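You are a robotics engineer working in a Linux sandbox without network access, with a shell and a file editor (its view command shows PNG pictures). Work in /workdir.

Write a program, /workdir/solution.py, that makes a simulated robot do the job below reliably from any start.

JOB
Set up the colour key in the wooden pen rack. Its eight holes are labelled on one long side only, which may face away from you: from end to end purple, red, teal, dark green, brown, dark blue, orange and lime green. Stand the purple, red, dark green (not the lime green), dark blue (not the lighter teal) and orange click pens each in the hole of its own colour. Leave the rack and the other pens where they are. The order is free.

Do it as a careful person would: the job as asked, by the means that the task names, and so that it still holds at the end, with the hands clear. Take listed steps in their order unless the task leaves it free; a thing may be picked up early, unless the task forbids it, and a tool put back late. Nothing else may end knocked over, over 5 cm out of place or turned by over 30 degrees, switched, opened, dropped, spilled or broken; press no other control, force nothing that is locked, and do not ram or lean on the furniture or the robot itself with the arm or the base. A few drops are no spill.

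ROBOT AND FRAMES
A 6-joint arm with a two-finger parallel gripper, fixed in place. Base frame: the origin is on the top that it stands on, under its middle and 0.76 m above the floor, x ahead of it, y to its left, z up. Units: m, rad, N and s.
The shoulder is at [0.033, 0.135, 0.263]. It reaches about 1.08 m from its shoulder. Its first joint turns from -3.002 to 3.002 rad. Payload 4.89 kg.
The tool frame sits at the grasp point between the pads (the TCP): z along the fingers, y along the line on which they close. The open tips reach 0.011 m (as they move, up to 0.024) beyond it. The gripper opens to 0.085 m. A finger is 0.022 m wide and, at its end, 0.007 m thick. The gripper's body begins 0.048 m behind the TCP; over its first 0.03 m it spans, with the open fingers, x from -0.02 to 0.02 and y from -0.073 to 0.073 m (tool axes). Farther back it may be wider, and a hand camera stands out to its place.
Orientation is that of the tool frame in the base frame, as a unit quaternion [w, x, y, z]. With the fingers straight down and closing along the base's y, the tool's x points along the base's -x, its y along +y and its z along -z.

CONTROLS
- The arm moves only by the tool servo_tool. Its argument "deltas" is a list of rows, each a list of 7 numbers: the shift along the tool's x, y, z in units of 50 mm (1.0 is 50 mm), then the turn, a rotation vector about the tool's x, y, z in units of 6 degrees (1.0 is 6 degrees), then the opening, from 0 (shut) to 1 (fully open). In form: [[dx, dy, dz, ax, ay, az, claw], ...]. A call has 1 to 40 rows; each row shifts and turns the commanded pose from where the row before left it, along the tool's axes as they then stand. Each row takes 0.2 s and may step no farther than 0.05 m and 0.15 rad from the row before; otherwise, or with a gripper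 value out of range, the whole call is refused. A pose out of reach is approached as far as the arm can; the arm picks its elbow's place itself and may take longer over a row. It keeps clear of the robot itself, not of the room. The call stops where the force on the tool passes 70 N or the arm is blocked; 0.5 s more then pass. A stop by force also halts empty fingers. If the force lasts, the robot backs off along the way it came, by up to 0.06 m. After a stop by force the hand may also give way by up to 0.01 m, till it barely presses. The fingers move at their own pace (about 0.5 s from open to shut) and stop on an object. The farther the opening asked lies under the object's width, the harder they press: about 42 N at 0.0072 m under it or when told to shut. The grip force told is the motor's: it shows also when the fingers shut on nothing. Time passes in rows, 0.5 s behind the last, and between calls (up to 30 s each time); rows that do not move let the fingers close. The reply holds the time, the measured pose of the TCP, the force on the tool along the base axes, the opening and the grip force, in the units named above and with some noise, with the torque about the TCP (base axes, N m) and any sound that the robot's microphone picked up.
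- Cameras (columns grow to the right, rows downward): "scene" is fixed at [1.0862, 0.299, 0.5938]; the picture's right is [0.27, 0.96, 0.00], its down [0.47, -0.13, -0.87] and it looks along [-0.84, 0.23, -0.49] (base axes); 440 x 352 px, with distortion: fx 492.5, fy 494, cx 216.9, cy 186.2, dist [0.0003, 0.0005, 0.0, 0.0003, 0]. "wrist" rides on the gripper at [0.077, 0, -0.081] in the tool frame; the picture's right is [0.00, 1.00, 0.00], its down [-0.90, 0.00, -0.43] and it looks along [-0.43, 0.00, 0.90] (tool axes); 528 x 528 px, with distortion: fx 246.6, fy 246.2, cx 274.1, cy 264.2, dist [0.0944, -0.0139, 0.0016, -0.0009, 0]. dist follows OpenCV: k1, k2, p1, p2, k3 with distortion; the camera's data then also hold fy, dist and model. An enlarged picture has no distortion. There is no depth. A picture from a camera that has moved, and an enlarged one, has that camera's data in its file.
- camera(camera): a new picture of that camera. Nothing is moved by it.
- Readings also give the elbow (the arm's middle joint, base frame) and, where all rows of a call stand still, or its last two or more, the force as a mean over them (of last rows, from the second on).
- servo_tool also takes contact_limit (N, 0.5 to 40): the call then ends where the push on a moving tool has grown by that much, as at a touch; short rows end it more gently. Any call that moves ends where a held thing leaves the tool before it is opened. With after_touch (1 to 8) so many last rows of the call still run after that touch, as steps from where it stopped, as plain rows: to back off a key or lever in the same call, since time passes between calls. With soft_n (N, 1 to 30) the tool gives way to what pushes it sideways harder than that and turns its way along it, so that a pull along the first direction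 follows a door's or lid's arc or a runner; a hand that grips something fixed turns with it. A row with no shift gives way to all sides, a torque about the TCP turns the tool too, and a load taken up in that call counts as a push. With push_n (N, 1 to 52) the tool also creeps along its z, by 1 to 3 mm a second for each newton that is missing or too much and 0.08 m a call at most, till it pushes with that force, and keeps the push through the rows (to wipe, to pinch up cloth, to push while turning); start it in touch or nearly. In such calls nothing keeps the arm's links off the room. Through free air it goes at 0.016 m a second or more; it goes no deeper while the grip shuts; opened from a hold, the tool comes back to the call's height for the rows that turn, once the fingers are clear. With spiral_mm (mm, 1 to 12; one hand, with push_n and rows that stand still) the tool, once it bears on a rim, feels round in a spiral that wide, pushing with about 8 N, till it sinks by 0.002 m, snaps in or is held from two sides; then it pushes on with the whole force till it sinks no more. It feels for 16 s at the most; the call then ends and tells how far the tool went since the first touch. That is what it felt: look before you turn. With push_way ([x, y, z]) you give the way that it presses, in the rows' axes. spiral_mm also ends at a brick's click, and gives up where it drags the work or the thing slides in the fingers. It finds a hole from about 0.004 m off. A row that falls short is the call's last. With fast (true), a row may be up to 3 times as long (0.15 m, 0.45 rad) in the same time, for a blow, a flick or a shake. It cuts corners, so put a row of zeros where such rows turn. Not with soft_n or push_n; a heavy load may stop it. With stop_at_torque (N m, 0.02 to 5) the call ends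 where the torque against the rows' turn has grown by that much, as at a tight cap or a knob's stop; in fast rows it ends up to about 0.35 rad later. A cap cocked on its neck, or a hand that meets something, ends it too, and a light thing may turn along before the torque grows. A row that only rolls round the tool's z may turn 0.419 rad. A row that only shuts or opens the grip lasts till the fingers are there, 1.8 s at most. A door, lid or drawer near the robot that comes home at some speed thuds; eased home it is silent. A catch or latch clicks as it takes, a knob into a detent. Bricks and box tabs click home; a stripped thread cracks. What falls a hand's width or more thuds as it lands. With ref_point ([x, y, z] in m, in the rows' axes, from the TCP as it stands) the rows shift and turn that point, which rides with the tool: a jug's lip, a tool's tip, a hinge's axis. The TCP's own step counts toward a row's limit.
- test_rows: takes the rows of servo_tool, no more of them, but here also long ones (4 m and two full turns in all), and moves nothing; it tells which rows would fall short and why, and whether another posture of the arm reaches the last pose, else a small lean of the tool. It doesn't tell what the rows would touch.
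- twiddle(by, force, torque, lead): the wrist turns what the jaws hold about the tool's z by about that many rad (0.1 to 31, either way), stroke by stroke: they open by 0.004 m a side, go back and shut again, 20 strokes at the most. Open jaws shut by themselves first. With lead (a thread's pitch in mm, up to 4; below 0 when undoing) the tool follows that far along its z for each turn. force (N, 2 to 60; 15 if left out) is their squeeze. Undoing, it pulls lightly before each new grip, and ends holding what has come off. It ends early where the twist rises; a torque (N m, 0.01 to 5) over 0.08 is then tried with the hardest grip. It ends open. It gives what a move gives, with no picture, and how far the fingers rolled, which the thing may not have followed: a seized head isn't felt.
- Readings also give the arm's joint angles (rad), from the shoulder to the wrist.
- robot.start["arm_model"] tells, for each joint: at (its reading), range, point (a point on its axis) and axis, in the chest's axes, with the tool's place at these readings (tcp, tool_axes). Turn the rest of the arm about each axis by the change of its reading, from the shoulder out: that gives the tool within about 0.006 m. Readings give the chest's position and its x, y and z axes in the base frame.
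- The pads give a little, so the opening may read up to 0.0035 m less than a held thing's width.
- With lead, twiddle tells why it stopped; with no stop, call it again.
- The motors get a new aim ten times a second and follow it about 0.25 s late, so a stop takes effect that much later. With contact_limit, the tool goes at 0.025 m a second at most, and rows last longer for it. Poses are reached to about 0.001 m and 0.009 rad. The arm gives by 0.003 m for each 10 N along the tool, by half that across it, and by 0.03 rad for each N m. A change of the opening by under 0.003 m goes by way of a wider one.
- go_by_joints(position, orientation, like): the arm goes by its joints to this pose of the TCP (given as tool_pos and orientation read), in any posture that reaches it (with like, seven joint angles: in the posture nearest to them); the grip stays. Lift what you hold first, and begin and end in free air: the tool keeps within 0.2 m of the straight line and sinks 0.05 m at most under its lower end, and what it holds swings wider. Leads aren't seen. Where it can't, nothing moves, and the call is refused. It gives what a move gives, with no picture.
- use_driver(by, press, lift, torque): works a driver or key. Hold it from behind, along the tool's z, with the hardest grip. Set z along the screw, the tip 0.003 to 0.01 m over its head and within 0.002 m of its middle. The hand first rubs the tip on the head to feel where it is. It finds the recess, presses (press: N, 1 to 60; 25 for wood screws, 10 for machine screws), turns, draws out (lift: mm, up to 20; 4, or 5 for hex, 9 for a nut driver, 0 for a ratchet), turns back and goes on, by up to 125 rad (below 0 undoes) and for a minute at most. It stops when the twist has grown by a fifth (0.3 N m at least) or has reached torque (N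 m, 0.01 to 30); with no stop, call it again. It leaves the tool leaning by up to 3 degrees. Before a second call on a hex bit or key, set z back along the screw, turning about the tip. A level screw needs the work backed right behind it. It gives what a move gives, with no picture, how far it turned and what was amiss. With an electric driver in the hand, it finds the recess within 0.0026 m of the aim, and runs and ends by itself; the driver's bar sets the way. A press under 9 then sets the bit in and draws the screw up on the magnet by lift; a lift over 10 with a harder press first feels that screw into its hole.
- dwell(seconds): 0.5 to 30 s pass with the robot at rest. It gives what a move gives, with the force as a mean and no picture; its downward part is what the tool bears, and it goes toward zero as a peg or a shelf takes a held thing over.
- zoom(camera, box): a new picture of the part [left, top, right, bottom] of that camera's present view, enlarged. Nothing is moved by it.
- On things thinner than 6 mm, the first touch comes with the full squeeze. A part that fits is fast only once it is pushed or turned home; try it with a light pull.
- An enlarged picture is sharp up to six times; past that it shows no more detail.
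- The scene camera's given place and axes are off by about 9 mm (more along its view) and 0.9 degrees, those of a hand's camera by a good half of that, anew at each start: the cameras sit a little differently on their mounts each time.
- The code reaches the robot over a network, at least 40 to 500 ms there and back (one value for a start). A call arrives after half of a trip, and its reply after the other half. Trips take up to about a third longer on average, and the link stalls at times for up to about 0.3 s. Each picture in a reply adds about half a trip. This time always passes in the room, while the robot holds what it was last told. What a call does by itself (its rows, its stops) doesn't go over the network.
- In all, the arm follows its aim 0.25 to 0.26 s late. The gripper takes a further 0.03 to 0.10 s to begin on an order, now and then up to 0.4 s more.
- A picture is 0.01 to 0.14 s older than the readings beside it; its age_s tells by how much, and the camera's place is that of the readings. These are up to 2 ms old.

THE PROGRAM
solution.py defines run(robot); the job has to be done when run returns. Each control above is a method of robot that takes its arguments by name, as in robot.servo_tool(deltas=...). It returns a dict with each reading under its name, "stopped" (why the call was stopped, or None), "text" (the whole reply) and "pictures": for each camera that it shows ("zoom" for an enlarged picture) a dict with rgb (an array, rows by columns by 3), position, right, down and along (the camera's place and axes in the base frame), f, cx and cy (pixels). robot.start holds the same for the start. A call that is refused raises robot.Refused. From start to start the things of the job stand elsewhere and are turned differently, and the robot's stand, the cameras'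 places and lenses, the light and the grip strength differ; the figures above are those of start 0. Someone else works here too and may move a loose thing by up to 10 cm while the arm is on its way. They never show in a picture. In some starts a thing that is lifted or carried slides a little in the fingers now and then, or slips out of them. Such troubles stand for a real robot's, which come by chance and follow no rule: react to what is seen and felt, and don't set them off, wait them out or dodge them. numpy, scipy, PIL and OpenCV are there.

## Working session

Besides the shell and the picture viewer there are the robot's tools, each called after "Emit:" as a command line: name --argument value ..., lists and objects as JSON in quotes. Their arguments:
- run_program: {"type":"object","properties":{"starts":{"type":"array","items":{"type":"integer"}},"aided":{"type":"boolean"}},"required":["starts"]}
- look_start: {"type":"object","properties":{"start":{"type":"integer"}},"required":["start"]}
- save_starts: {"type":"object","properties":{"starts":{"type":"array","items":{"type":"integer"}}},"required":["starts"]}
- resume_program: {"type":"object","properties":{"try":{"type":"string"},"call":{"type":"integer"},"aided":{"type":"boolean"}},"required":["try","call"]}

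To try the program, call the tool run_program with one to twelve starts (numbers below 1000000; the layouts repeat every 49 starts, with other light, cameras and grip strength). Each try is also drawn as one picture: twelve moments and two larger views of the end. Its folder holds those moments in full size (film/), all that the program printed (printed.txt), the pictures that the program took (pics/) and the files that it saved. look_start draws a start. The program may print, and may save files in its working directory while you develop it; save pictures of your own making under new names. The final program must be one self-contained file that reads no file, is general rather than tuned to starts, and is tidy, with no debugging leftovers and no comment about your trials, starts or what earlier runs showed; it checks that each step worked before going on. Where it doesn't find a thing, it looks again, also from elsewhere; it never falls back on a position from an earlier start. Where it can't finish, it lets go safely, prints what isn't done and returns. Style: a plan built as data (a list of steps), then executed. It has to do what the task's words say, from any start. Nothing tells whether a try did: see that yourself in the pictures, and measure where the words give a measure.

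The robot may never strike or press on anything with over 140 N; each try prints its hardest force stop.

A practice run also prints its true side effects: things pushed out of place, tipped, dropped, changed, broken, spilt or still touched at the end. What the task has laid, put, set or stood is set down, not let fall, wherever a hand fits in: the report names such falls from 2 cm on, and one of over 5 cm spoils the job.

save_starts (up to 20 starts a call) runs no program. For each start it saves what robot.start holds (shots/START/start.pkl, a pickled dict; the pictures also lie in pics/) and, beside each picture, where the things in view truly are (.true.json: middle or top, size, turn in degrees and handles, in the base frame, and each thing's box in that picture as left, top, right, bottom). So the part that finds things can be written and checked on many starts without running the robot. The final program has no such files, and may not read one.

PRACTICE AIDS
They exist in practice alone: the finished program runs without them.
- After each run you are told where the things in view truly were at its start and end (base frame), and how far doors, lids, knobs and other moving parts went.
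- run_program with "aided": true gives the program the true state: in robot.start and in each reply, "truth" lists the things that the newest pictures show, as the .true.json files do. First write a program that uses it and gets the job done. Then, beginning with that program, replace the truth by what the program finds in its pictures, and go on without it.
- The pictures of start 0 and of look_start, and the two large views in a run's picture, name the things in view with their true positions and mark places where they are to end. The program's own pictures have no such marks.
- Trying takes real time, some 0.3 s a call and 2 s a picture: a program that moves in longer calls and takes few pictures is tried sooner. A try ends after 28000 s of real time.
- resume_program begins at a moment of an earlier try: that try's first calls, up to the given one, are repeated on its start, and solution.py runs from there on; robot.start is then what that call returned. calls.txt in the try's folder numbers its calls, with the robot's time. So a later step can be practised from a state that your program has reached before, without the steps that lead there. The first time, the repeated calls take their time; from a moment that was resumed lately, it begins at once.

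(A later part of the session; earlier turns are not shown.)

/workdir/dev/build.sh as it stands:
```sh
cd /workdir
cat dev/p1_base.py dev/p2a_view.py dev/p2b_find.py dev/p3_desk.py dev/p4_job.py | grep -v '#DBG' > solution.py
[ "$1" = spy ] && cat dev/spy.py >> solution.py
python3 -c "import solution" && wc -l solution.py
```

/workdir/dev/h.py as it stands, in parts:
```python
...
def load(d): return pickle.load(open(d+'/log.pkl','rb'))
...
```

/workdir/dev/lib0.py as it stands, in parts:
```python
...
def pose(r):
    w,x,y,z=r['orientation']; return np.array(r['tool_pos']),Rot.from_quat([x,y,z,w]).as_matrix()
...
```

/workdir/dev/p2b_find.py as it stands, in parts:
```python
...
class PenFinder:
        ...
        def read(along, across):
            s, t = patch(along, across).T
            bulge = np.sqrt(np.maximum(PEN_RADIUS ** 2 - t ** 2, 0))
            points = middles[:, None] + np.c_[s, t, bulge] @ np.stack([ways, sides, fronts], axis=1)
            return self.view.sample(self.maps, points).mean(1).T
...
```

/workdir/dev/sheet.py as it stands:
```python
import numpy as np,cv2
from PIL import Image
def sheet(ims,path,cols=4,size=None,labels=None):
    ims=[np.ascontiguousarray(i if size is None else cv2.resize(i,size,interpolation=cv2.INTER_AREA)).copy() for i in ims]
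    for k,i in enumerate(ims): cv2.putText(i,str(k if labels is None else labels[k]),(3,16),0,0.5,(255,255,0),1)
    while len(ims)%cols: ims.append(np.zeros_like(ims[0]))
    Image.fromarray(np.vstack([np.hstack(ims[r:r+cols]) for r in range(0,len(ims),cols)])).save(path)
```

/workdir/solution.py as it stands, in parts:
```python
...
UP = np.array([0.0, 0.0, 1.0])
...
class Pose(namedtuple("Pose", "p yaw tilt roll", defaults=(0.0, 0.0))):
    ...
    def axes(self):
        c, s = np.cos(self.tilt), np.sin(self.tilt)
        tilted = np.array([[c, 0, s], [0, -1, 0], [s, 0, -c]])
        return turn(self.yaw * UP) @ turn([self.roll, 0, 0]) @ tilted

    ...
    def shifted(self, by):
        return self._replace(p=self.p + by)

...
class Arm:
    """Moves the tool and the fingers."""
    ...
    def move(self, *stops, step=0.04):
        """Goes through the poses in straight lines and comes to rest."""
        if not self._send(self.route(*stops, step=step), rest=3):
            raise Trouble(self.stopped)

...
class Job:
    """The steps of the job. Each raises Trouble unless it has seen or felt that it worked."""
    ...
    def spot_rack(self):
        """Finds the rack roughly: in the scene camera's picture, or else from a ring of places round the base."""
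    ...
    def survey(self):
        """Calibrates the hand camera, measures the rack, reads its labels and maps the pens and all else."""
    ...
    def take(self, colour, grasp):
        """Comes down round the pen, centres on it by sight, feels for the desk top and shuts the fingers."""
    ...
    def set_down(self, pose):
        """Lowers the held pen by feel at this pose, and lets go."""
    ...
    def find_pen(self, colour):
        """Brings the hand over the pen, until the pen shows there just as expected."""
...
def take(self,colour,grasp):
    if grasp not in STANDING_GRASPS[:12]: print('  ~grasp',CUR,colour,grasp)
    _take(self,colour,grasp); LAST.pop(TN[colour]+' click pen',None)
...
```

Emit:
run_program --starts '[14,49,51,55,56,12,13,15]' --aided true

```text
start 14: the program ran to its end; ended at 475 s after 201 calls; force stops 0; side effects: pen lime was pushed out of place; picture: runs/012_start14/film.png
truly, at the start (base frame, m): orange click pen middle [0.174, 0.698, 0.005], turned 174.0 degrees; orange rack hole top [0.162, 0.575, 0.01], turned 90.0 degrees; blue click pen middle [0.272, 0.543, 0.005], turned 38.0 degrees; blue rack hole top [0.162, 0.549, 0.01], turned 90.0 degrees; green click pen middle [0.309, 0.78, 0.005], turned -95.0 degrees; green rack hole top [0.162, 0.497, 0.01], turned 90.0 degrees; red click pen middle [0.275, 0.422, 0.005], turned 43.0 degrees; red rack hole top [0.163, 0.445, 0.01], turned 90.0 degrees; purple click pen middle [0.428, 0.518, 0.005], turned -6.0 degrees; purple rack hole top [0.163, 0.419, 0.01], turned 90.0 degrees; pen tin lid middle [0.001, 0.54, 0.026], turned to -0.0 degrees (shut 0.0, open 115.0); pen tin middle [0.0, 0.54, 0.012], turned 90.0 degrees; ruler middle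 [0.088, 0.55, 0.002], turned 89.0 degrees; pen rack middle [0.162, 0.51, 0.029], turned 90.0 degrees; lime green pen button middle [0.159, 0.699, 0.015], slid to -0.0 (shut 0.0, open 0.008); reading plan sheet middle [-0.06, 0.75, 0.0], its own corners [[0.038, 0.667, 0.0], [0.051, 0.815, 0.001], [-0.158, 0.833, 0.0], [-0.171, 0.685, 0.0]], 100% lying open
truly, at the end (base frame, m): orange click pen middle [0.164, 0.576, 0.077], turned 172.0 degrees; orange rack hole top [0.162, 0.575, 0.01], turned 90.0 degrees; blue click pen middle [0.165, 0.546, 0.08], turned 115.0 degrees; blue rack hole top [0.162, 0.549, 0.01], turned 90.0 degrees; green click pen middle [0.165, 0.494, 0.08], turned 145.0 degrees; green rack hole top [0.162, 0.497, 0.01], turned 90.0 degrees; red click pen middle [0.163, 0.448, 0.077], turned -84.0 degrees; red rack hole top [0.162, 0.445, 0.01], turned 90.0 degrees; purple click pen middle [0.165, 0.416, 0.077], turned 129.0 degrees; purple rack hole top [0.163, 0.419, 0.01], turned 90.0 degrees; green pen button middle [0.168, 0.492, 0.14], slid to 0.0035 (shut 0.0, open 0.008); green pen clip middle [0.175, 0.493, 0.124], turned to -0.0 degrees (shut 0.0, open 9.0); blue pen button middle [0.167, 0.541, 0.14], slid to 0.0035 (shut 0.0, open 0.008); blue pen clip middle [0.173, 0.538, 0.124], turned to -0.0 degrees (shut 0.0, open 9.0); red pen button middle [0.162, 0.451, 0.141], slid to -0.0 (shut 0.0, open 0.008); orange pen button middle [0.164, 0.576, 0.141], slid to -0.0 (shut 0.0, open 0.008)
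truly, parts that move: pen tin lid turns from 0 (shut) to 115 (open) degrees: -0 at the start, -0 to -0 on the way, -0 at the end; lime green pen button slides from 0 (shut) to 8 (open) mm: -0 at the start, -0 to -0 on the way, -0 at the end; purple pen clip turns from 0 (shut) to 9 (open) degrees: -0 at the start, -0 to -0 on the way, -0 at the end; blue pen clip turns from 0 (shut) to 9 (open) degrees: -0 at the start, -0 to -0 on the way, -0 at the end; orange pen clip turns from 0 (shut) to 9 (open) degrees: -0 at the start, -0 to -0 on the way, -0 at the end; lime green pen clip turns from 0 (shut) to 9 (open) degrees: -0 at the start, -0 to -0 on the way, -0 at the end; purple pen button slides from 0 (shut) to 8 (open) mm: -0 at the start, -0 to -0 on the way, -0 at the end; blue pen button slides from 0 (shut) to 8 (open) mm: 3.5 at the start, 3.5 to 3.5 on the way, 3.5 at the end
  ~grasp ['make_handy', 'dark green'] dark green (0.0, 0, 0, 0)
  ~gauge 19 orange [174.  698.1   7.3] -2.3 [174. 698.   5.]
  ~gauge 19 lime green [159.7 764.3   9.6] -5.8 None
  ~grasp ['uncover', 'orange'] lime green (0.0, 0, 0, 0)
  ~grasp ['pick_up', 'red'] red (-0.018, 30, 0, -10)
  ~grasp ['put_back', ''] lime green (0.0, 0, 0, 0)
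All five pens stand in their holes.

start 49: the program ran to its end; ended at 505 s after 213 calls; force stops 0; side effects: none; picture: runs/012_start49/film.png
truly, at the start (base frame, m): orange click pen middle [0.36, 0.804, 0.005], turned -48.0 degrees; orange rack hole top [0.162, 0.575, 0.01], turned 90.0 degrees; blue click pen middle [0.194, 0.686, 0.005], turned 175.0 degrees; blue rack hole top [0.162, 0.549, 0.01], turned 90.0 degrees; green click pen middle [0.219, 0.727, 0.005], turned 180.0 degrees; green rack hole top [0.162, 0.497, 0.01], turned 90.0 degrees; red click pen middle [0.291, 0.579, 0.005], turned -26.0 degrees; red rack hole top [0.163, 0.445, 0.01], turned 90.0 degrees; purple click pen middle [0.409, 0.412, 0.005], turned -170.0 degrees; purple rack hole top [0.163, 0.419, 0.01], turned 90.0 degrees; dial middle [-0.06, 0.31, 0.048], turned to 0.0 degrees (shut 0.0, open 355.0); pen tin lid middle [0.001, 0.54, 0.026], turned to -0.0 degrees (shut 0.0, open 115.0); pen tin middle [0.0, 0.54, 0.012], turned 90.0 degrees; kitchen timer middle [-0.06, 0.31, 0.017], turned 100.0 degrees; pen rack middle [0.162, 0.51, 0.029], turned 90.0 degrees; ruler middle [0.088, 0.55, 0.002], turned 89.0 degrees
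truly, at the end (base frame, m): orange click pen middle [0.165, 0.572, 0.077], turned 122.0 degrees; orange rack hole top [0.162, 0.575, 0.01], turned 90.0 degrees; blue click pen middle [0.165, 0.546, 0.08], turned 137.0 degrees; blue rack hole top [0.162, 0.549, 0.01], turned 90.0 degrees; green click pen middle [0.164, 0.495, 0.08], turned 101.0 degrees; green rack hole top [0.162, 0.497, 0.01], turned 90.0 degrees; red click pen middle [0.159, 0.442, 0.077], turned 45.0 degrees; red rack hole top [0.162, 0.445, 0.01], turned 90.0 degrees; purple click pen middle [0.16, 0.422, 0.077], turned -44.0 degrees; purple rack hole top [0.162, 0.419, 0.01], turned 90.0 degrees; green pen button middle [0.165, 0.492, 0.14], slid to 0.0035 (shut 0.0, open 0.008); blue pen button middle [0.168, 0.543, 0.14], slid to 0.0035 (shut 0.0, open 0.008); green pen clip middle [0.172, 0.492, 0.124], turned to -0.0 degrees (shut 0.0, open 9.0); blue pen clip middle [0.173, 0.539, 0.124], turned to -0.0 degrees (shut 0.0, open 9.0); orange pen button middle [0.169, 0.566, 0.14], slid to -0.0 (shut 0.0, open 0.008); orange pen clip middle [0.175, 0.568, 0.121], turned to -0.0 degrees (shut 0.0, open 9.0)
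truly, parts that move: dial turns from 0 (shut) to 355 (open) degrees: 0 at the start, 0 to 0 on the way, 0 at the end; pen tin lid turns from 0 (shut) to 115 (open) degrees: -0 at the start, -0 to -0 on the way, -0 at the end; red pen clip turns from 0 (shut) to 9 (open) degrees: -0 at the start, -0 to -0 on the way, -0 at the end; purple pen clip turns from 0 (shut) to 9 (open) degrees: -0 at the start, -0 to -0 on the way, -0 at the end; blue pen clip turns from 0 (shut) to 9 (open) degrees: -0 at the start, -0 to -0 on the way, -0 at the end; purple pen button slides from 0 (shut) to 8 (open) mm: -0 at the start, -0 to -0 on the way, -0 at the end; green pen clip turns from 0 (shut) to 9 (open) degrees: -0 at the start, -0 to -0 on the way, -0 at the end; red pen button slides from 0 (shut) to 8 (open) mm: -0 at the start, -0 to -0 on the way, -0 at the end
  ~grasp ['pick_up', 'orange'] orange (-0.018, 22, 5, 5)
  ~gauge 17 dark blue [193.2 686.7   6.5] -2.1 [194. 686.   5.]
  ~gauge 17 lime green [135.  764.2   7.8] -2.9 None
  ~grasp ['uncover', 'dark blue'] lime green (0.0, 0, 0, 0)
  ~slid 39 ['carry', 'purple'] [1.4 0.  0.8] 0.0 err [ 3.1 -2.1  0.3]
  ~slid 40 ['carry', 'purple'] [0.2 0.  0.1] 0.0 err [ 2.9 -1.8  0.3]
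  ~slid 41 ['insert', 'purple'] [-0.3  0.  -0.2] 0.0 err [ 3.  -2.1  0.7]
  ~grasp ['put_back', ''] lime green (0.0, 0, 0, 0)
All five pens stand in their holes.

start 51: the program ran to its end; ended at 391 s after 171 calls; force stops 0; side effects: none; picture: runs/012_start51/film.png
truly, at the start (base frame, m): orange click pen middle [0.359, 0.81, 0.005], turned -25.0 degrees; orange rack hole top [0.161, 0.575, 0.01], turned 90.0 degrees; blue click pen middle [0.287, 0.595, 0.005], turned 91.0 degrees; blue rack hole top [0.161, 0.549, 0.01], turned 90.0 degrees; green click pen middle [0.246, 0.724, 0.005], turned -84.0 degrees; green rack hole top [0.161, 0.497, 0.01], turned 90.0 degrees; red click pen middle [0.38, 0.6, 0.005], turned -26.0 degrees; red rack hole top [0.161, 0.445, 0.01], turned 90.0 degrees; purple click pen middle [0.334, 0.397, 0.005], turned -16.0 degrees; purple rack hole top [0.161, 0.419, 0.01], turned 90.0 degrees; coaster middle [0.319, 0.29, 0.003], turned 90.0 degrees; left table drawer middle [0.469, 0.27, -0.09], slid to 0.0 (shut 0.0, open 0.3); notepad middle [0.303, 0.145, 0.003], turned 87.0 degrees; purple pen clip middle [0.291, 0.409, 0.012], turned to -0.0 degrees (shut 0.0, open 9.0); yellow pencil middle [0.31, 0.035, 0.003], turned -177.0 degrees; eraser middle [0.349, -0.03, 0.006], turned 170.0 degrees
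truly, at the end (base frame, m): orange click pen middle [0.164, 0.574, 0.077], turned 156.0 degrees; orange rack hole top [0.161, 0.575, 0.01], turned 90.0 degrees; blue click pen middle [0.164, 0.546, 0.08], turned 110.0 degrees; blue rack hole top [0.161, 0.549, 0.01], turned 90.0 degrees; green click pen middle [0.164, 0.495, 0.08], turned 167.0 degrees; green rack hole top [0.161, 0.497, 0.01], turned 90.0 degrees; red click pen middle [0.159, 0.442, 0.077], turned 40.0 degrees; red rack hole top [0.161, 0.445, 0.01], turned 90.0 degrees; purple click pen middle [0.161, 0.422, 0.077], turned -76.0 degrees; purple rack hole top [0.161, 0.419, 0.01], turned 90.0 degrees; green pen button middle [0.168, 0.494, 0.14], slid to 0.0035 (shut 0.0, open 0.008); green pen clip middle [0.174, 0.494, 0.124], turned to -0.0 degrees (shut 0.0, open 9.0); blue pen button middle [0.165, 0.542, 0.14], slid to 0.0035 (shut 0.0, open 0.008); blue pen clip middle [0.17, 0.538, 0.124], turned to -0.0 degrees (shut 0.0, open 9.0); orange pen button middle [0.165, 0.573, 0.141], slid to -0.0 (shut 0.0, open 0.008); orange pen clip middle [0.172, 0.573, 0.122], turned to -0.0 degrees (shut 0.0, open 9.0)
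truly, parts that move: left table drawer slides from 0 (shut) to 300 (open) mm: 0 at the start, 0 to 0 on the way, 0 at the end; purple pen clip turns from 0 (shut) to 9 (open) degrees: -0 at the start, -0 to -0 on the way, -0 at the end; blue pen clip turns from 0 (shut) to 9 (open) degrees: -0 at the start, -0 to -0 on the way, -0 at the end; red pen clip turns from 0 (shut) to 9 (open) degrees: -0 at the start, -0 to -0 on the way, -0 at the end; green pen clip turns from 0 (shut) to 9 (open) degrees: -0 at the start, -0 to -0 on the way, -0 at the end; blue pen button slides from 0 (shut) to 8 (open) mm: 3.5 at the start, 3.5 to 3.5 on the way, 3.5 at the end; purple pen button slides from 0 (shut) to 8 (open) mm: -0 at the start, -0 to -0 on the way, -0 at the end; red pen button slides from 0 (shut) to 8 (open) mm: -0 at the start, -0 to -0 on the way, -0 at the end
All five pens stand in their holes.

start 55: the program ran to its end; ended at 410 s after 192 calls; force stops 0; side effects: none; picture: runs/012_start55/film.png
truly, at the start (base frame, m): orange click pen middle [0.318, 0.788, 0.005], turned 29.0 degrees; orange rack hole top [0.162, 0.575, 0.01], turned 90.0 degrees; blue click pen middle [0.387, 0.657, 0.005], turned -147.0 degrees; blue rack hole top [0.162, 0.549, 0.01], turned 90.0 degrees; green click pen middle [0.226, 0.725, 0.005], turned 93.0 degrees; green rack hole top [0.162, 0.497, 0.01], turned 90.0 degrees; red click pen middle [0.227, 0.494, 0.005], turned 81.0 degrees; red rack hole top [0.163, 0.445, 0.01], turned 90.0 degrees; purple click pen middle [0.337, 0.575, 0.005], turned 30.0 degrees; purple rack hole top [0.163, 0.419, 0.01], turned 90.0 degrees; pen tin lid middle [0.001, 0.54, 0.026], turned to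 -0.0 degrees (shut 0.0, open 115.0); pen tin middle [0.0, 0.54, 0.012], turned 90.0 degrees; ruler middle [0.088, 0.55, 0.002], turned 89.0 degrees; dial middle [-0.06, 0.31, 0.048], turned to 0.0 degrees (shut 0.0, open 355.0); reading plan sheet middle [-0.06, 0.75, 0.0], its own corners [[0.038, 0.667, 0.0], [0.051, 0.815, 0.001], [-0.158, 0.833, 0.0], [-0.171, 0.685, 0.0]], 100% lying open; kitchen timer middle [-0.06, 0.31, 0.017], turned 100.0 degrees
truly, at the end (base frame, m): orange click pen middle [0.165, 0.574, 0.077], turned -176.0 degrees; orange rack hole top [0.162, 0.575, 0.01], turned 90.0 degrees; blue click pen middle [0.165, 0.547, 0.08], turned -176.0 degrees; blue rack hole top [0.162, 0.549, 0.01], turned 90.0 degrees; green click pen middle [0.165, 0.5, 0.079], turned -132.0 degrees; green rack hole top [0.162, 0.497, 0.01], turned 90.0 degrees; red click pen middle [0.161, 0.447, 0.077], turned -87.0 degrees; red rack hole top [0.162, 0.445, 0.01], turned 90.0 degrees; purple click pen middle [0.166, 0.417, 0.077], turned 169.0 degrees; purple rack hole top [0.162, 0.419, 0.01], turned 90.0 degrees; green pen button middle [0.17, 0.505, 0.14], slid to 0.0035 (shut 0.0, open 0.008); green pen clip middle [0.176, 0.503, 0.123], turned to -0.0 degrees (shut 0.0, open 9.0); blue pen button middle [0.169, 0.548, 0.14], slid to 0.0035 (shut 0.0, open 0.008); blue pen clip middle [0.173, 0.543, 0.124], turned to -0.0 degrees (shut 0.0, open 9.0); orange pen button middle [0.168, 0.574, 0.141], slid to -0.0 (shut 0.0, open 0.008); red pen button middle [0.161, 0.45, 0.141], slid to -0.0 (shut 0.0, open 0.008)
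truly, parts that move: pen tin lid turns from 0 (shut) to 115 (open) degrees: -0 at the start, -0 to -0 on the way, -0 at the end; dial turns from 0 (shut) to 355 (open) degrees: 0 at the start, 0 to 0 on the way, 0 at the end; purple pen clip turns from 0 (shut) to 9 (open) degrees: -0 at the start, -0 to -0 on the way, -0 at the end; blue pen clip turns from 0 (shut) to 9 (open) degrees: -0 at the start, -0 to -0 on the way, -0 at the end; red pen clip turns from 0 (shut) to 9 (open) degrees: -0 at the start, -0 to -0 on the way, -0 at the end; green pen clip turns from 0 (shut) to 9 (open) degrees: -0 at the start, -0 to -0 on the way, -0 at the end; orange pen clip turns from 0 (shut) to 9 (open) degrees: -0 at the start, -0 to -0 on the way, -0 at the end; purple pen button slides from 0 (shut) to 8 (open) mm: -0 at the start, -0 to -0 on the way, -0 at the end
  ~grasp ['make_handy', 'red'] red (0.0, 0, 6, 0)
  ~grasp ['pick_up', 'purple'] purple (-0.024, 22, 5, 0)
All five pens stand in their holes.

start 56: the program ran to its end; ended at 363 s after 173 calls; force stops 0; side effects: none; picture: runs/012_start56/film.png
truly, at the start (base frame, m): orange click pen middle [0.33, 0.834, 0.005], turned -21.0 degrees; orange rack hole top [0.162, 0.575, 0.01], turned 90.0 degrees; blue click pen middle [0.308, 0.713, 0.005], turned -173.0 degrees; blue rack hole top [0.162, 0.549, 0.01], turned 90.0 degrees; green click pen middle [0.335, 0.68, 0.005], turned -180.0 degrees; green rack hole top [0.162, 0.497, 0.01], turned 90.0 degrees; red click pen middle [0.291, 0.457, 0.005], turned -86.0 degrees; red rack hole top [0.163, 0.445, 0.01], turned 90.0 degrees; purple click pen middle [0.386, 0.381, 0.005], turned -15.0 degrees; purple rack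 hole top [0.163, 0.419, 0.01], turned 90.0 degrees; pen rack middle [0.162, 0.51, 0.029], turned 90.0 degrees; red pen clip middle [0.288, 0.501, 0.012], turned to -0.0 degrees (shut 0.0, open 9.0); red pen button middle [0.287, 0.52, 0.005], slid to -0.0 (shut 0.0, open 0.008); purple pen button middle [0.324, 0.398, 0.005], slid to -0.0 (shut 0.0, open 0.008); purple pen clip middle [0.343, 0.393, 0.012], turned to -0.0 degrees (shut 0.0, open 9.0); coaster middle [0.32, 0.29, 0.003], turned 90.0 degrees
truly, at the end (base frame, m): orange click pen middle [0.164, 0.574, 0.077], turned -170.0 degrees; orange rack hole top [0.163, 0.575, 0.01], turned 90.0 degrees; blue click pen middle [0.166, 0.546, 0.08], turned 129.0 degrees; blue rack hole top [0.163, 0.549, 0.01], turned 90.0 degrees; green click pen middle [0.166, 0.5, 0.08], turned -155.0 degrees; green rack hole top [0.163, 0.497, 0.01], turned 90.0 degrees; red click pen middle [0.165, 0.445, 0.077], turned -12.0 degrees; red rack hole top [0.163, 0.445, 0.01], turned 90.0 degrees; purple click pen middle [0.165, 0.419, 0.077], turned 10.0 degrees; purple rack hole top [0.163, 0.419, 0.01], turned 90.0 degrees; green pen button middle [0.17, 0.501, 0.14], slid to 0.0035 (shut 0.0, open 0.008); green pen clip middle [0.177, 0.501, 0.124], turned to -0.0 degrees (shut 0.0, open 9.0); blue pen button middle [0.169, 0.542, 0.14], slid to 0.0035 (shut 0.0, open 0.008); blue pen clip middle [0.174, 0.538, 0.124], turned to -0.0 degrees (shut 0.0, open 9.0); red pen button middle [0.165, 0.445, 0.141], slid to -0.0 (shut 0.0, open 0.008); orange pen button middle [0.164, 0.574, 0.141], slid to -0.0 (shut 0.0, open 0.008)
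truly, parts that move: red pen clip turns from 0 (shut) to 9 (open) degrees: -0 at the start, -0 to -0 on the way, -0 at the end; red pen button slides from 0 (shut) to 8 (open) mm: -0 at the start, -0 to -0 on the way, -0 at the end; purple pen button slides from 0 (shut) to 8 (open) mm: -0 at the start, -0 to -0 on the way, -0 at the end; purple pen clip turns from 0 (shut) to 9 (open) degrees: -0 at the start, -0 to -0 on the way, -0 at the end; green pen clip turns from 0 (shut) to 9 (open) degrees: -0 at the start, -0 to -0 on the way, -0 at the end; green pen button slides from 0 (shut) to 8 (open) mm: 3.5 at the start, 3.5 to 3.5 on the way, 3.5 at the end; blue pen clip turns from 0 (shut) to 9 (open) degrees: -0 at the start, -0 to -0 on the way, -0 at the end; blue pen button slides from 0 (shut) to 8 (open) mm: 3.5 at the start, 3.5 to 3.5 on the way, 3.5 at the end
  ~grasp ['pick_up', 'orange'] orange (-0.007, 22, 5, 10)
  ~moved blue click pen ['let_go', 'red'] 291 [165. 550.  80.] [166. 546.  80.]
All five pens stand in their holes.

start 12: the program ran to its end; ended at 361 s after 173 calls; force stops 0; side effects: none; picture: runs/012_start12/film.png
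truly, at the start (base frame, m): orange click pen middle [0.206, 0.718, 0.005], turned 120.0 degrees; orange rack hole top [0.161, 0.575, 0.01], turned 90.0 degrees; blue click pen middle [0.409, 0.558, 0.005], turned -149.0 degrees; blue rack hole top [0.161, 0.549, 0.01], turned 90.0 degrees; green click pen middle [0.357, 0.777, 0.005], turned 154.0 degrees; green rack hole top [0.161, 0.497, 0.01], turned 90.0 degrees; red click pen middle [0.252, 0.471, 0.005], turned -64.0 degrees; red rack hole top [0.161, 0.445, 0.01], turned 90.0 degrees; purple click pen middle [0.317, 0.602, 0.005], turned -151.0 degrees; purple rack hole top [0.161, 0.419, 0.01], turned 90.0 degrees; coaster middle [0.319, 0.29, 0.003], turned 90.0 degrees; notepad middle [0.303, 0.145, 0.003], turned 87.0 degrees; left table drawer middle [0.469, 0.27, -0.09], slid to 0.0 (shut 0.0, open 0.3); blue pen clip middle [0.447, 0.581, 0.012], turned to -0.0 degrees (shut 0.0, open 9.0); yellow pencil middle [0.31, 0.035, 0.003], turned -177.0 degrees
truly, at the end (base frame, m): orange click pen middle [0.164, 0.577, 0.077], turned -126.0 degrees; orange rack hole top [0.161, 0.574, 0.01], turned 90.0 degrees; blue click pen middle [0.164, 0.546, 0.08], turned 163.0 degrees; blue rack hole top [0.161, 0.548, 0.01], turned 90.0 degrees; green click pen middle [0.164, 0.499, 0.08], turned -145.0 degrees; green rack hole top [0.161, 0.496, 0.01], turned 90.0 degrees; red click pen middle [0.162, 0.443, 0.077], turned -180.0 degrees; red rack hole top [0.161, 0.444, 0.01], turned 90.0 degrees; purple click pen middle [0.164, 0.416, 0.077], turned 178.0 degrees; purple rack hole top [0.161, 0.418, 0.01], turned 90.0 degrees; green pen button middle [0.168, 0.501, 0.14], slid to 0.0035 (shut 0.0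, open 0.008); blue pen button middle [0.169, 0.544, 0.14], slid to 0.0035 (shut 0.0, open 0.008); green pen clip middle [0.174, 0.501, 0.124], turned to -0.0 degrees (shut 0.0, open 9.0); blue pen clip middle [0.174, 0.54, 0.124], turned to -0.0 degrees (shut 0.0, open 9.0); red pen button middle [0.163, 0.443, 0.141], slid to -0.0 (shut 0.0, open 0.008); orange pen button middle [0.167, 0.581, 0.141], slid to -0.0 (shut 0.0, open 0.008)
truly, parts that move: left table drawer slides from 0 (shut) to 300 (open) mm: 0 at the start, 0 to 0 on the way, 0 at the end; blue pen clip turns from 0 (shut) to 9 (open) degrees: -0 at the start, -0 to -0 on the way, -0 at the end; purple pen clip turns from 0 (shut) to 9 (open) degrees: -0 at the start, -0 to -0 on the way, -0 at the end; purple pen button slides from 0 (shut) to 8 (open) mm: -0 at the start, -0 to -0 on the way, -0 at the end; green pen clip turns from 0 (shut) to 9 (open) degrees: -0 at the start, -0 to -0 on the way, -0 at the end; blue pen button slides from 0 (shut) to 8 (open) mm: 3.5 at the start, 3.5 to 3.5 on the way, 3.5 at the end; red pen clip turns from 0 (shut) to 9 (open) degrees: -0 at the start, -0 to -0 on the way, -0 at the end; red pen button slides from 0 (shut) to 8 (open) mm: -0 at the start, -0 to -0 on the way, -0 at the end
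All five pens stand in their holes.

start 13: the program ran to its end; ended at 359 s after 163 calls; force stops 0; side effects: none; picture: runs/012_start13/film.png
truly, at the start (base frame, m): orange click pen middle [0.281, 0.539, 0.005], turned -1.0 degrees; orange rack hole top [0.162, 0.575, 0.01], turned 90.0 degrees; blue click pen middle [0.412, 0.365, 0.005], turned 174.0 degrees; blue rack hole top [0.162, 0.549, 0.01], turned 90.0 degrees; green click pen middle [0.234, 0.677, 0.005], turned 37.0 degrees; green rack hole top [0.162, 0.497, 0.01], turned 90.0 degrees; red click pen middle [0.319, 0.485, 0.005], turned 162.0 degrees; red rack hole top [0.163, 0.445, 0.01], turned 90.0 degrees; purple click pen middle [0.349, 0.425, 0.005], turned -3.0 degrees; purple rack hole top [0.163, 0.419, 0.01], turned 90.0 degrees; blue pen clip middle [0.457, 0.36, 0.012], turned to -0.0 degrees (shut 0.0, open 9.0); coaster middle [0.32, 0.29, 0.003], turned 90.0 degrees; purple pen clip middle [0.305, 0.427, 0.012], turned to -0.0 degrees (shut 0.0, open 9.0); red pen clip middle [0.361, 0.471, 0.012], turned to -0.0 degrees (shut 0.0, open 9.0); red pen button middle [0.379, 0.465, 0.005], slid to -0.0 (shut 0.0, open 0.008); purple pen button middle [0.286, 0.428, 0.005], slid to -0.0 (shut 0.0, open 0.008)
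truly, at the end (base frame, m): orange click pen middle [0.16, 0.577, 0.077], turned -27.0 degrees; orange rack hole top [0.162, 0.575, 0.01], turned 90.0 degrees; blue click pen middle [0.165, 0.546, 0.08], turned 118.0 degrees; blue rack hole top [0.162, 0.549, 0.01], turned 90.0 degrees; green click pen middle [0.165, 0.5, 0.08], turned -142.0 degrees; green rack hole top [0.162, 0.497, 0.01], turned 90.0 degrees; red click pen middle [0.163, 0.448, 0.077], turned -77.0 degrees; red rack hole top [0.162, 0.445, 0.01], turned 90.0 degrees; purple click pen middle [0.165, 0.417, 0.077], turned 145.0 degrees; purple rack hole top [0.163, 0.419, 0.01], turned 90.0 degrees; green pen button middle [0.168, 0.502, 0.14], slid to 0.0035 (shut 0.0, open 0.008); green pen clip middle [0.175, 0.501, 0.124], turned to -0.0 degrees (shut 0.0, open 9.0); blue pen button middle [0.167, 0.543, 0.14], slid to 0.0035 (shut 0.0, open 0.008); blue pen clip middle [0.172, 0.539, 0.124], turned to -0.0 degrees (shut 0.0, open 9.0); red pen button middle [0.162, 0.451, 0.141], slid to -0.0 (shut 0.0, open 0.008); red pen clip middle [0.17, 0.45, 0.122], turned to -0.0 degrees (shut 0.0, open 9.0)
truly, parts that move: blue pen clip turns from 0 (shut) to 9 (open) degrees: -0 at the start, -0 to -0 on the way, -0 at the end; purple pen clip turns from 0 (shut) to 9 (open) degrees: -0 at the start, -0 to -0 on the way, -0 at the end; red pen clip turns from 0 (shut) to 9 (open) degrees: -0 at the start, -0 to -0 on the way, -0 at the end; red pen button slides from 0 (shut) to 8 (open) mm: -0 at the start, -0 to -0 on the way, -0 at the end; purple pen button slides from 0 (shut) to 8 (open) mm: -0 at the start, -0 to -0 on the way, -0 at the end; orange pen clip turns from 0 (shut) to 9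 (open) degrees: -0 at the start, -0 to -0 on the way, -0 at the end; orange pen button slides from 0 (shut) to 8 (open) mm: -0 at the start, -0 to -0 on the way, -0 at the end; green pen clip turns from 0 (shut) to 9 (open) degrees: -0 at the start, -0 to -0 on the way, -0 at the end
All five pens stand in their holes.

start 15: the program ran to its end; ended at 410 s after 177 calls; force stops 0; side effects: none; picture: runs/012_start15/film.png
truly, at the start (base frame, m): orange click pen middle [0.194, 0.695, 0.005], turned 61.0 degrees; orange rack hole top [0.162, 0.575, 0.01], turned 90.0 degrees; blue click pen middle [0.295, 0.76, 0.005], turned 45.0 degrees; blue rack hole top [0.162, 0.549, 0.01], turned 90.0 degrees; green click pen middle [0.335, 0.68, 0.005], turned -180.0 degrees; green rack hole top [0.162, 0.497, 0.01], turned 90.0 degrees; red click pen middle [0.379, 0.423, 0.005], turned 177.0 degrees; red rack hole top [0.163, 0.445, 0.01], turned 90.0 degrees; purple click pen middle [0.364, 0.382, 0.005], turned -166.0 degrees; purple rack hole top [0.163, 0.419, 0.01], turned 90.0 degrees; pen rack middle [0.162, 0.51, 0.029], turned 90.0 degrees; purple pen clip middle [0.408, 0.393, 0.012], turned to -0.0 degrees (shut 0.0, open 9.0); red pen clip middle [0.424, 0.421, 0.012], turned to -0.0 degrees (shut 0.0, open 9.0); coaster middle [0.32, 0.29, 0.003], turned 90.0 degrees; orange pen clip middle [0.172, 0.656, 0.012], turned to -0.0 degrees (shut 0.0, open 9.0); green pen clip middle [0.38, 0.68, 0.012], turned to -0.0 degrees (shut 0.0, open 9.0)
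truly, at the end (base frame, m): orange click pen middle [0.16, 0.572, 0.077], turned 54.0 degrees; orange rack hole top [0.162, 0.575, 0.01], turned 90.0 degrees; blue click pen middle [0.165, 0.546, 0.08], turned 107.0 degrees; blue rack hole top [0.162, 0.549, 0.01], turned 90.0 degrees; green click pen middle [0.165, 0.5, 0.08], turned -130.0 degrees; green rack hole top [0.163, 0.497, 0.01], turned 90.0 degrees; red click pen middle [0.164, 0.446, 0.077], turned 1.0 degrees; red rack hole top [0.163, 0.445, 0.01], turned 90.0 degrees; purple click pen middle [0.16, 0.423, 0.077], turned -62.0 degrees; purple rack hole top [0.163, 0.419, 0.01], turned 90.0 degrees; green pen button middle [0.167, 0.502, 0.14], slid to 0.0035 (shut 0.0, open 0.008); green pen clip middle [0.174, 0.501, 0.124], turned to -0.0 degrees (shut 0.0, open 9.0); blue pen button middle [0.166, 0.541, 0.14], slid to 0.0035 (shut 0.0, open 0.008); blue pen clip middle [0.171, 0.537, 0.124], turned to -0.0 degrees (shut 0.0, open 9.0); red pen button middle [0.164, 0.446, 0.141], slid to -0.0 (shut 0.0, open 0.008); red pen clip middle [0.171, 0.446, 0.122], turned to -0.0 degrees (shut 0.0, open 9.0)
truly, parts that move: purple pen clip turns from 0 (shut) to 9 (open) degrees: -0 at the start, -0 to -0 on the way, -0 at the end; red pen clip turns from 0 (shut) to 9 (open) degrees: -0 at the start, -0 to -0 on the way, -0 at the end; orange pen clip turns from 0 (shut) to 9 (open) degrees: -0 at the start, -0 to -0 on the way, -0 at the end; green pen clip turns from 0 (shut) to 9 (open) degrees: -0 at the start, -0 to -0 on the way, -0 at the end; blue pen clip turns from 0 (shut) to 9 (open) degrees: -0 at the start, -0 to -0 on the way, -0 at the end; red pen button slides from 0 (shut)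 to 8 (open) mm: -0 at the start, -0 to -0 on the way, -0 at the end; purple pen button slides from 0 (shut) to 8 (open) mm: -0 at the start, -0 to -0 on the way, -0 at the end; green pen button slides from 0 (shut) to 8 (open) mm: 3.5 at the start, 3.5 to 3.5 on the way, 3.5 at the end
  ~grasp ['pick_up', 'dark blue'] dark blue (-0.012, 22, -5, -10)
All five pens stand in their holes.
```

```bash
cd /workdir; cat > /tmp/a.py <<'E'
exec(open('dev/h.py').read())
ims=[];lab=[]
for d in('runs/012_start14','runs/012_start49'):
    L=load(d); idx=[i for i,c in enumerate(L) if c['tag'].startswith(('uncover','put_back'))]; idx=[idx[0]-2]+idx[:1]+idx[-3:]
    for i,c in enumerate(L):
        o=[(t['name'][11:],t['centre'],t.get('yaw'),t.get('axis')) for t in c['truth'] if 'lime' in t['name']]
        if o: print(i,c['tag'],o)
    ims+=[L[i]['pic']['rgb'] for i in idx]; lab+=['%d %s'%(i,L[i]['tag']) for i in idx]
sheet(ims,'dev/a.png',5,(340,340),lab)
E
python3 /tmp/a.py
```

```text
2 survey  [('pen clip', [0.159, 0.719, 0.021], None, [1.0, 0.0, -0.01]), ('pen button', [0.159, 0.699, 0.015], None, [0.0, 1.0, -0.09])]
3 survey  [('pen clip', [0.159, 0.719, 0.021], None, [1.0, 0.0, -0.01]), ('pen button', [0.159, 0.699, 0.015], None, [0.0, 1.0, -0.09])]
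8 find_pen dark green [('pen clip', [0.159, 0.719, 0.021], None, [1.0, 0.0, -0.01]), ('click pen', [0.159, 0.763, 0.009], 90.0, None)]
9 make_handy dark green [('click pen', [0.159, 0.763, 0.009], 90.0, None)]
10 make_handy dark green [('pen clip', [0.159, 0.719, 0.021], None, [1.0, 0.0, -0.01]), ('pen button', [0.159, 0.699, 0.015], None, [0.0, 1.0, -0.09])]
11 pick_up dark green [('click pen', [0.159, 0.763, 0.009], 90.0, None), ('pen clip', [0.159, 0.719, 0.021], None, [1.0, 0.0, -0.01])]
16 find_pen orange [('pen clip', [0.159, 0.719, 0.021], None, [1.0, 0.0, -0.01]), ('pen button', [0.159, 0.699, 0.015], None, [0.0, 1.0, -0.09]), ('click pen', [0.159, 0.763, 0.009], 90.0, None)]
17 find_pen orange [('pen clip', [0.159, 0.719, 0.021], None, [1.0, 0.0, -0.01]), ('click pen', [0.159, 0.763, 0.009], 90.0, None), ('pen button', [0.159, 0.699, 0.015], None, [0.0, 1.0, -0.09])]
18 find_pen orange [('pen clip', [0.159, 0.719, 0.021], None, [1.0, 0.0, -0.01]), ('pen button', [0.159, 0.699, 0.015], None, [0.0, 1.0, -0.09]), ('click pen', [0.159, 0.763, 0.009], 90.0, None)]
19 find_pen orange [('pen button', [0.159, 0.699, 0.015], None, [0.0, 1.0, -0.09]), ('pen clip', [0.159, 0.719, 0.021], None, [1.0, 0.0, -0.01])]
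20 uncover orange [('click pen', [0.159, 0.763, 0.009], 90.0, None), ('pen clip', [0.159, 0.719, 0.021], None, [1.0, 0.0, -0.01]), ('pen button', [0.159, 0.699, 0.015], None, [0.0, 1.0, -0.09])]
21 uncover orange [('pen clip', [0.205, 0.782, 0.011], None, [0.43, 0.75, -0.5]), ('pen button', [0.22, 0.769, 0.005], None, [-0.87, 0.5, 0.0]), ('click pen', [0.164, 0.801, 0.005], 150.0, None)]
22 pick_up orange [('pen button', [0.22, 0.769, 0.005], None, [-0.87, 0.5, 0.0]), ('pen clip', [0.205, 0.782, 0.011], None, [0.43, 0.75, -0.5]), ('click pen', [0.164, 0.801, 0.005], 150.0, None)]
45 put_back  [('pen clip', [0.205, 0.782, 0.011], None, [0.43, 0.75, -0.5]), ('click pen', [0.164, 0.801, 0.005], 150.0, None), ('pen button', [0.22, 0.769, 0.005], None, [-0.87, 0.5, 0.0])]
46 put_back  [('click pen', [0.164, 0.801, 0.005], 150.0, None), ('pen clip', [0.205, 0.782, 0.011], None, [0.43, 0.75, -0.5]), ('pen button', [0.22, 0.769, 0.005], None, [-0.87, 0.5, 0.0])]
47 put_back  [('pen clip', [0.168, 0.718, 0.009], None, [0.5, 0.01, -0.87]), ('pen button', [0.162, 0.699, 0.005], None, [-0.01, 1.0, 0.0]), ('click pen', [0.161, 0.763, 0.005], 91.0, None)]
12 insert orange [('pen button', [0.134, 0.699, 0.011], None, [0.01, 1.0, -0.05])]
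14 find_pen dark blue [('pen button', [0.134, 0.699, 0.011], None, [0.01, 1.0, -0.05]), ('pen clip', [0.142, 0.718, 0.009], None, [-0.07, -0.05, -1.0])]
15 find_pen dark blue [('click pen', [0.135, 0.763, 0.008], 89.0, None)]
18 uncover dark blue [('click pen', [0.135, 0.763, 0.008], 89.0, None), ('pen clip', [0.142, 0.718, 0.009], None, [-0.07, -0.05, -1.0]), ('pen button', [0.134, 0.699, 0.011], None, [0.01, 1.0, -0.05])]
20 pick_up dark blue [('pen button', [0.182, 0.805, 0.005], None, [-0.86, 0.51, 0.0])]
25 find_pen dark green [('pen button', [0.182, 0.805, 0.005], None, [-0.86, 0.51, 0.0])]
26 pick_up dark green [('pen button', [0.182, 0.805, 0.005], None, [-0.86, 0.51, 0.0]), ('pen clip', [0.169, 0.821, 0.005], None, [0.0, 0.0, -1.0])]
43 put_back  [('click pen', [0.127, 0.837, 0.005], 150.0, None), ('pen clip', [0.169, 0.821, 0.005], None, [0.0, 0.0, -1.0]), ('pen button', [0.182, 0.805, 0.005], None, [-0.86, 0.51, 0.0])]
44 put_back  [('click pen', [0.127, 0.837, 0.005], 150.0, None), ('pen clip', [0.169, 0.821, 0.005], None, [0.0, 0.0, -1.0]), ('pen button', [0.182, 0.805, 0.005], None, [-0.86, 0.51, 0.0])]
45 put_back  [('click pen', [0.139, 0.765, 0.005], 89.0, None), ('pen clip', [0.146, 0.72, 0.002], None, [-0.38, 0.0, -0.92]), ('pen button', [0.139, 0.701, 0.005], None, [0.01, 1.0, 0.0])]
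```

View /workdir/dev/a.png

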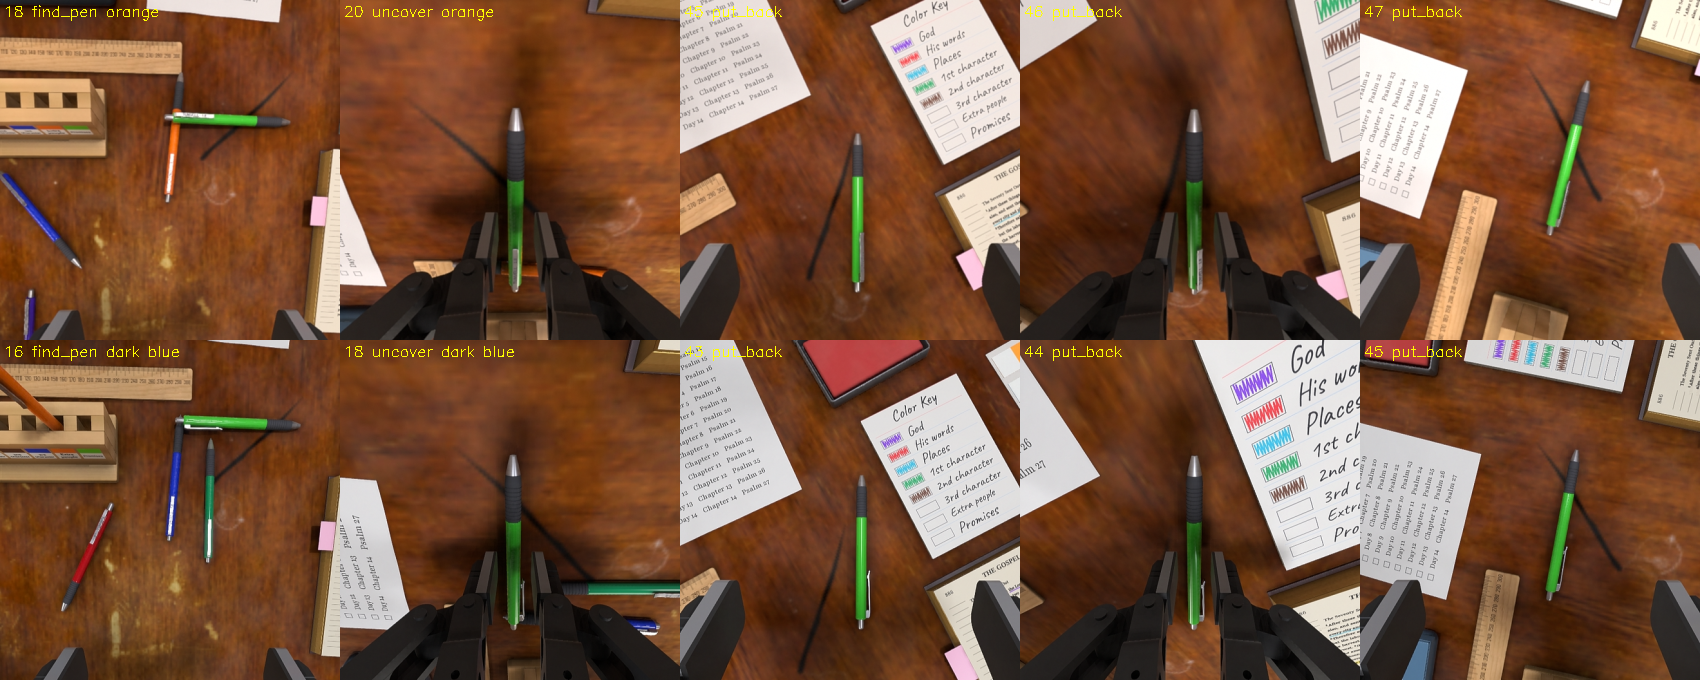

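```bash
cd /workdir; bash dev/build.sh; cat >> solution.py <<'E'

np.set_printoptions(precision=1,suppress=True,linewidth=160)
def run(robot):
    job=Job(robot); arm=job.arm; job.spot_rack(); job.survey(); col='lime green'; out=[]
    def peek(tag):
        c=robot.zoom(camera='wrist',box=[130,130,420,420]); T={t['name']:t for t in c['truth']}
        t=T.get('lime green pen clip'); p=T.get('lime green click pen')
        out.append('%s r%s y%s z%.1f o%.1f'%(tag,t and round(np.degrees(np.arctan2(-t['axis'][2],np.dot(t['axis'],arm.pose.axes[:,1])))),p and round(1000*(p['centre']-arm.pose.p)@arm.pose.axes[:,1],1),arm.pose.p[2]*1000,arm.opening*1000))
    g=Arm.grip; var={}
    def grip(self,o):
        if o in(0.0,0.016): peek('pre')
        g(self,var.get(o,o))
        if o in(0.0,0.016): peek('shut' if o==0 else 'open')
    Arm.grip=grip
    for v in ({},{0.0:0.008},{0.0:0.008,0.016:0.022}):
        var.clear(); var.update(v)
        job.find_pen(col); job.take(col,(0.0,0,0,0)); pose=arm.pose; job.set_down(pose); arm.move(arm.pose.shifted(0.04*UP)); peek('up')
        print(v,' | '.join(out)); out.clear()
E
```

```text
1230 solution.py
```

Emit:
run_program --starts '[11]' --aided true

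```text
start 11: the program ran to its end; ended at 151 s after 74 calls; force stops 0; side effects: none; picture: runs/013_start11/film.png
truly, at the start (base frame, m): orange click pen middle [0.427, 0.422, 0.005], turned 92.0 degrees; orange rack hole top [0.162, 0.575, 0.01], turned 90.0 degrees; blue click pen middle [0.412, 0.604, 0.005], turned 154.0 degrees; blue rack hole top [0.162, 0.549, 0.01], turned 90.0 degrees; green click pen middle [0.314, 0.794, 0.005], turned -117.0 degrees; green rack hole top [0.162, 0.497, 0.01], turned 90.0 degrees; red click pen middle [0.351, 0.413, 0.005], turned -6.0 degrees; red rack hole top [0.163, 0.445, 0.01], turned 90.0 degrees; purple click pen middle [0.329, 0.512, 0.005], turned -8.0 degrees; purple rack hole top [0.163, 0.419, 0.01], turned 90.0 degrees; pen tin lid middle [0.001, 0.54, 0.026], turned to -0.0 degrees (shut 0.0, open 115.0); pen tin middle [0.0, 0.54, 0.012], turned 90.0 degrees; reading plan sheet middle [-0.06, 0.75, 0.0], its own corners [[0.038, 0.667, 0.0], [0.051, 0.815, 0.001], [-0.158, 0.833, 0.0], [-0.171, 0.685, 0.0]], 100% lying open; ruler middle [0.088, 0.55, 0.002], turned 89.0 degrees; pen rack middle [0.162, 0.51, 0.029], turned 90.0 degrees; lime green pen clip middle [0.16, 0.72, 0.012], turned to -0.0 degrees (shut 0.0, open 9.0)
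truly, at the end (base frame, m): orange click pen middle [0.427, 0.422, 0.005], turned 92.0 degrees; orange rack hole top [0.162, 0.575, 0.01], turned 90.0 degrees; blue click pen middle [0.412, 0.604, 0.005], turned 154.0 degrees; blue rack hole top [0.162, 0.549, 0.01], turned 90.0 degrees; green click pen middle [0.314, 0.794, 0.005], turned -117.0 degrees; green rack hole top [0.162, 0.497, 0.01], turned 90.0 degrees; red click pen middle [0.351, 0.413, 0.005], turned -6.0 degrees; red rack hole top [0.163, 0.445, 0.01], turned 90.0 degrees; purple click pen middle [0.329, 0.512, 0.005], turned -8.0 degrees; purple rack hole top [0.163, 0.419, 0.01], turned 90.0 degrees; lime green click pen middle [0.16, 0.763, 0.005], turned 90.0 degrees; lime green pen clip middle [0.16, 0.718, 0.012], turned to -0.0 degrees (shut 0.0, open 9.0); lime green pen button middle [0.16, 0.699, 0.005], slid to -0.0 (shut 0.0, open 0.008); green pen clip middle [0.335, 0.834, 0.012], turned to -0.0 degrees (shut 0.0, open 9.0); color key pad middle [0.099, 0.945, 0.004], turned 87.0 degrees; tabbed bible pages middle [0.301, 0.934, 0.018], turned to -0.0 degrees (shut 0.0, open 180.0)
truly, parts that move: pen tin lid turns from 0 (shut) to 115 (open) degrees: -0 at the start, -0 to -0 on the way, -0 at the end; lime green pen clip turns from 0 (shut) to 9 (open) degrees: -0 at the start, -0 to -0 on the way, -0 at the end; purple pen clip turns from 0 (shut) to 9 (open) degrees: -0 at the start, -0 to -0 on the way, -0 at the end; blue pen clip turns from 0 (shut) to 9 (open) degrees: -0 at the start, -0 to -0 on the way, -0 at the end; red pen clip turns from 0 (shut) to 9 (open) degrees: -0 at the start, -0 to -0 on the way, -0 at the end; orange pen clip turns from 0 (shut) to 9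 (open) degrees: -0 at the start, -0 to -0 on the way, -0 at the end; purple pen button slides from 0 (shut) to 8 (open) mm: -0 at the start, -0 to -0 on the way, -0 at the end; blue pen button slides from 0 (shut) to 8 (open) mm: 3.5 at the start, 3.5 to 3.5 on the way, 3.5 at the end
{} pre r0 y0.8 z24.0 o21.7 | shut r1 y-0.4 z24.2 o9.4 | pre r1 y-0.1 z24.4 o9.4 | open r0 y-0.1 z24.4 o15.5 | up r0 y0.2 z62.3 o15.5
{0.0: 0.008} pre r0 y-0.4 z24.0 o21.6 | shut r-1 y-0.4 z24.2 o10.3 | pre r-1 y0.2 z24.3 o10.3 | open r0 y0.2 z24.3 o16.5 | up r0 y-0.3 z63.4 o16.5
{0.0: 0.008, 0.016: 0.022} pre r0 y-0.7 z23.8 o22.4 | shut r1 y0.1 z24.2 o10.2 | pre r1 y0.2 z24.6 o9.9 | open r0 y0.2 z24.6 o21.9 | up r0 y0.5 z64.2 o21.9
```

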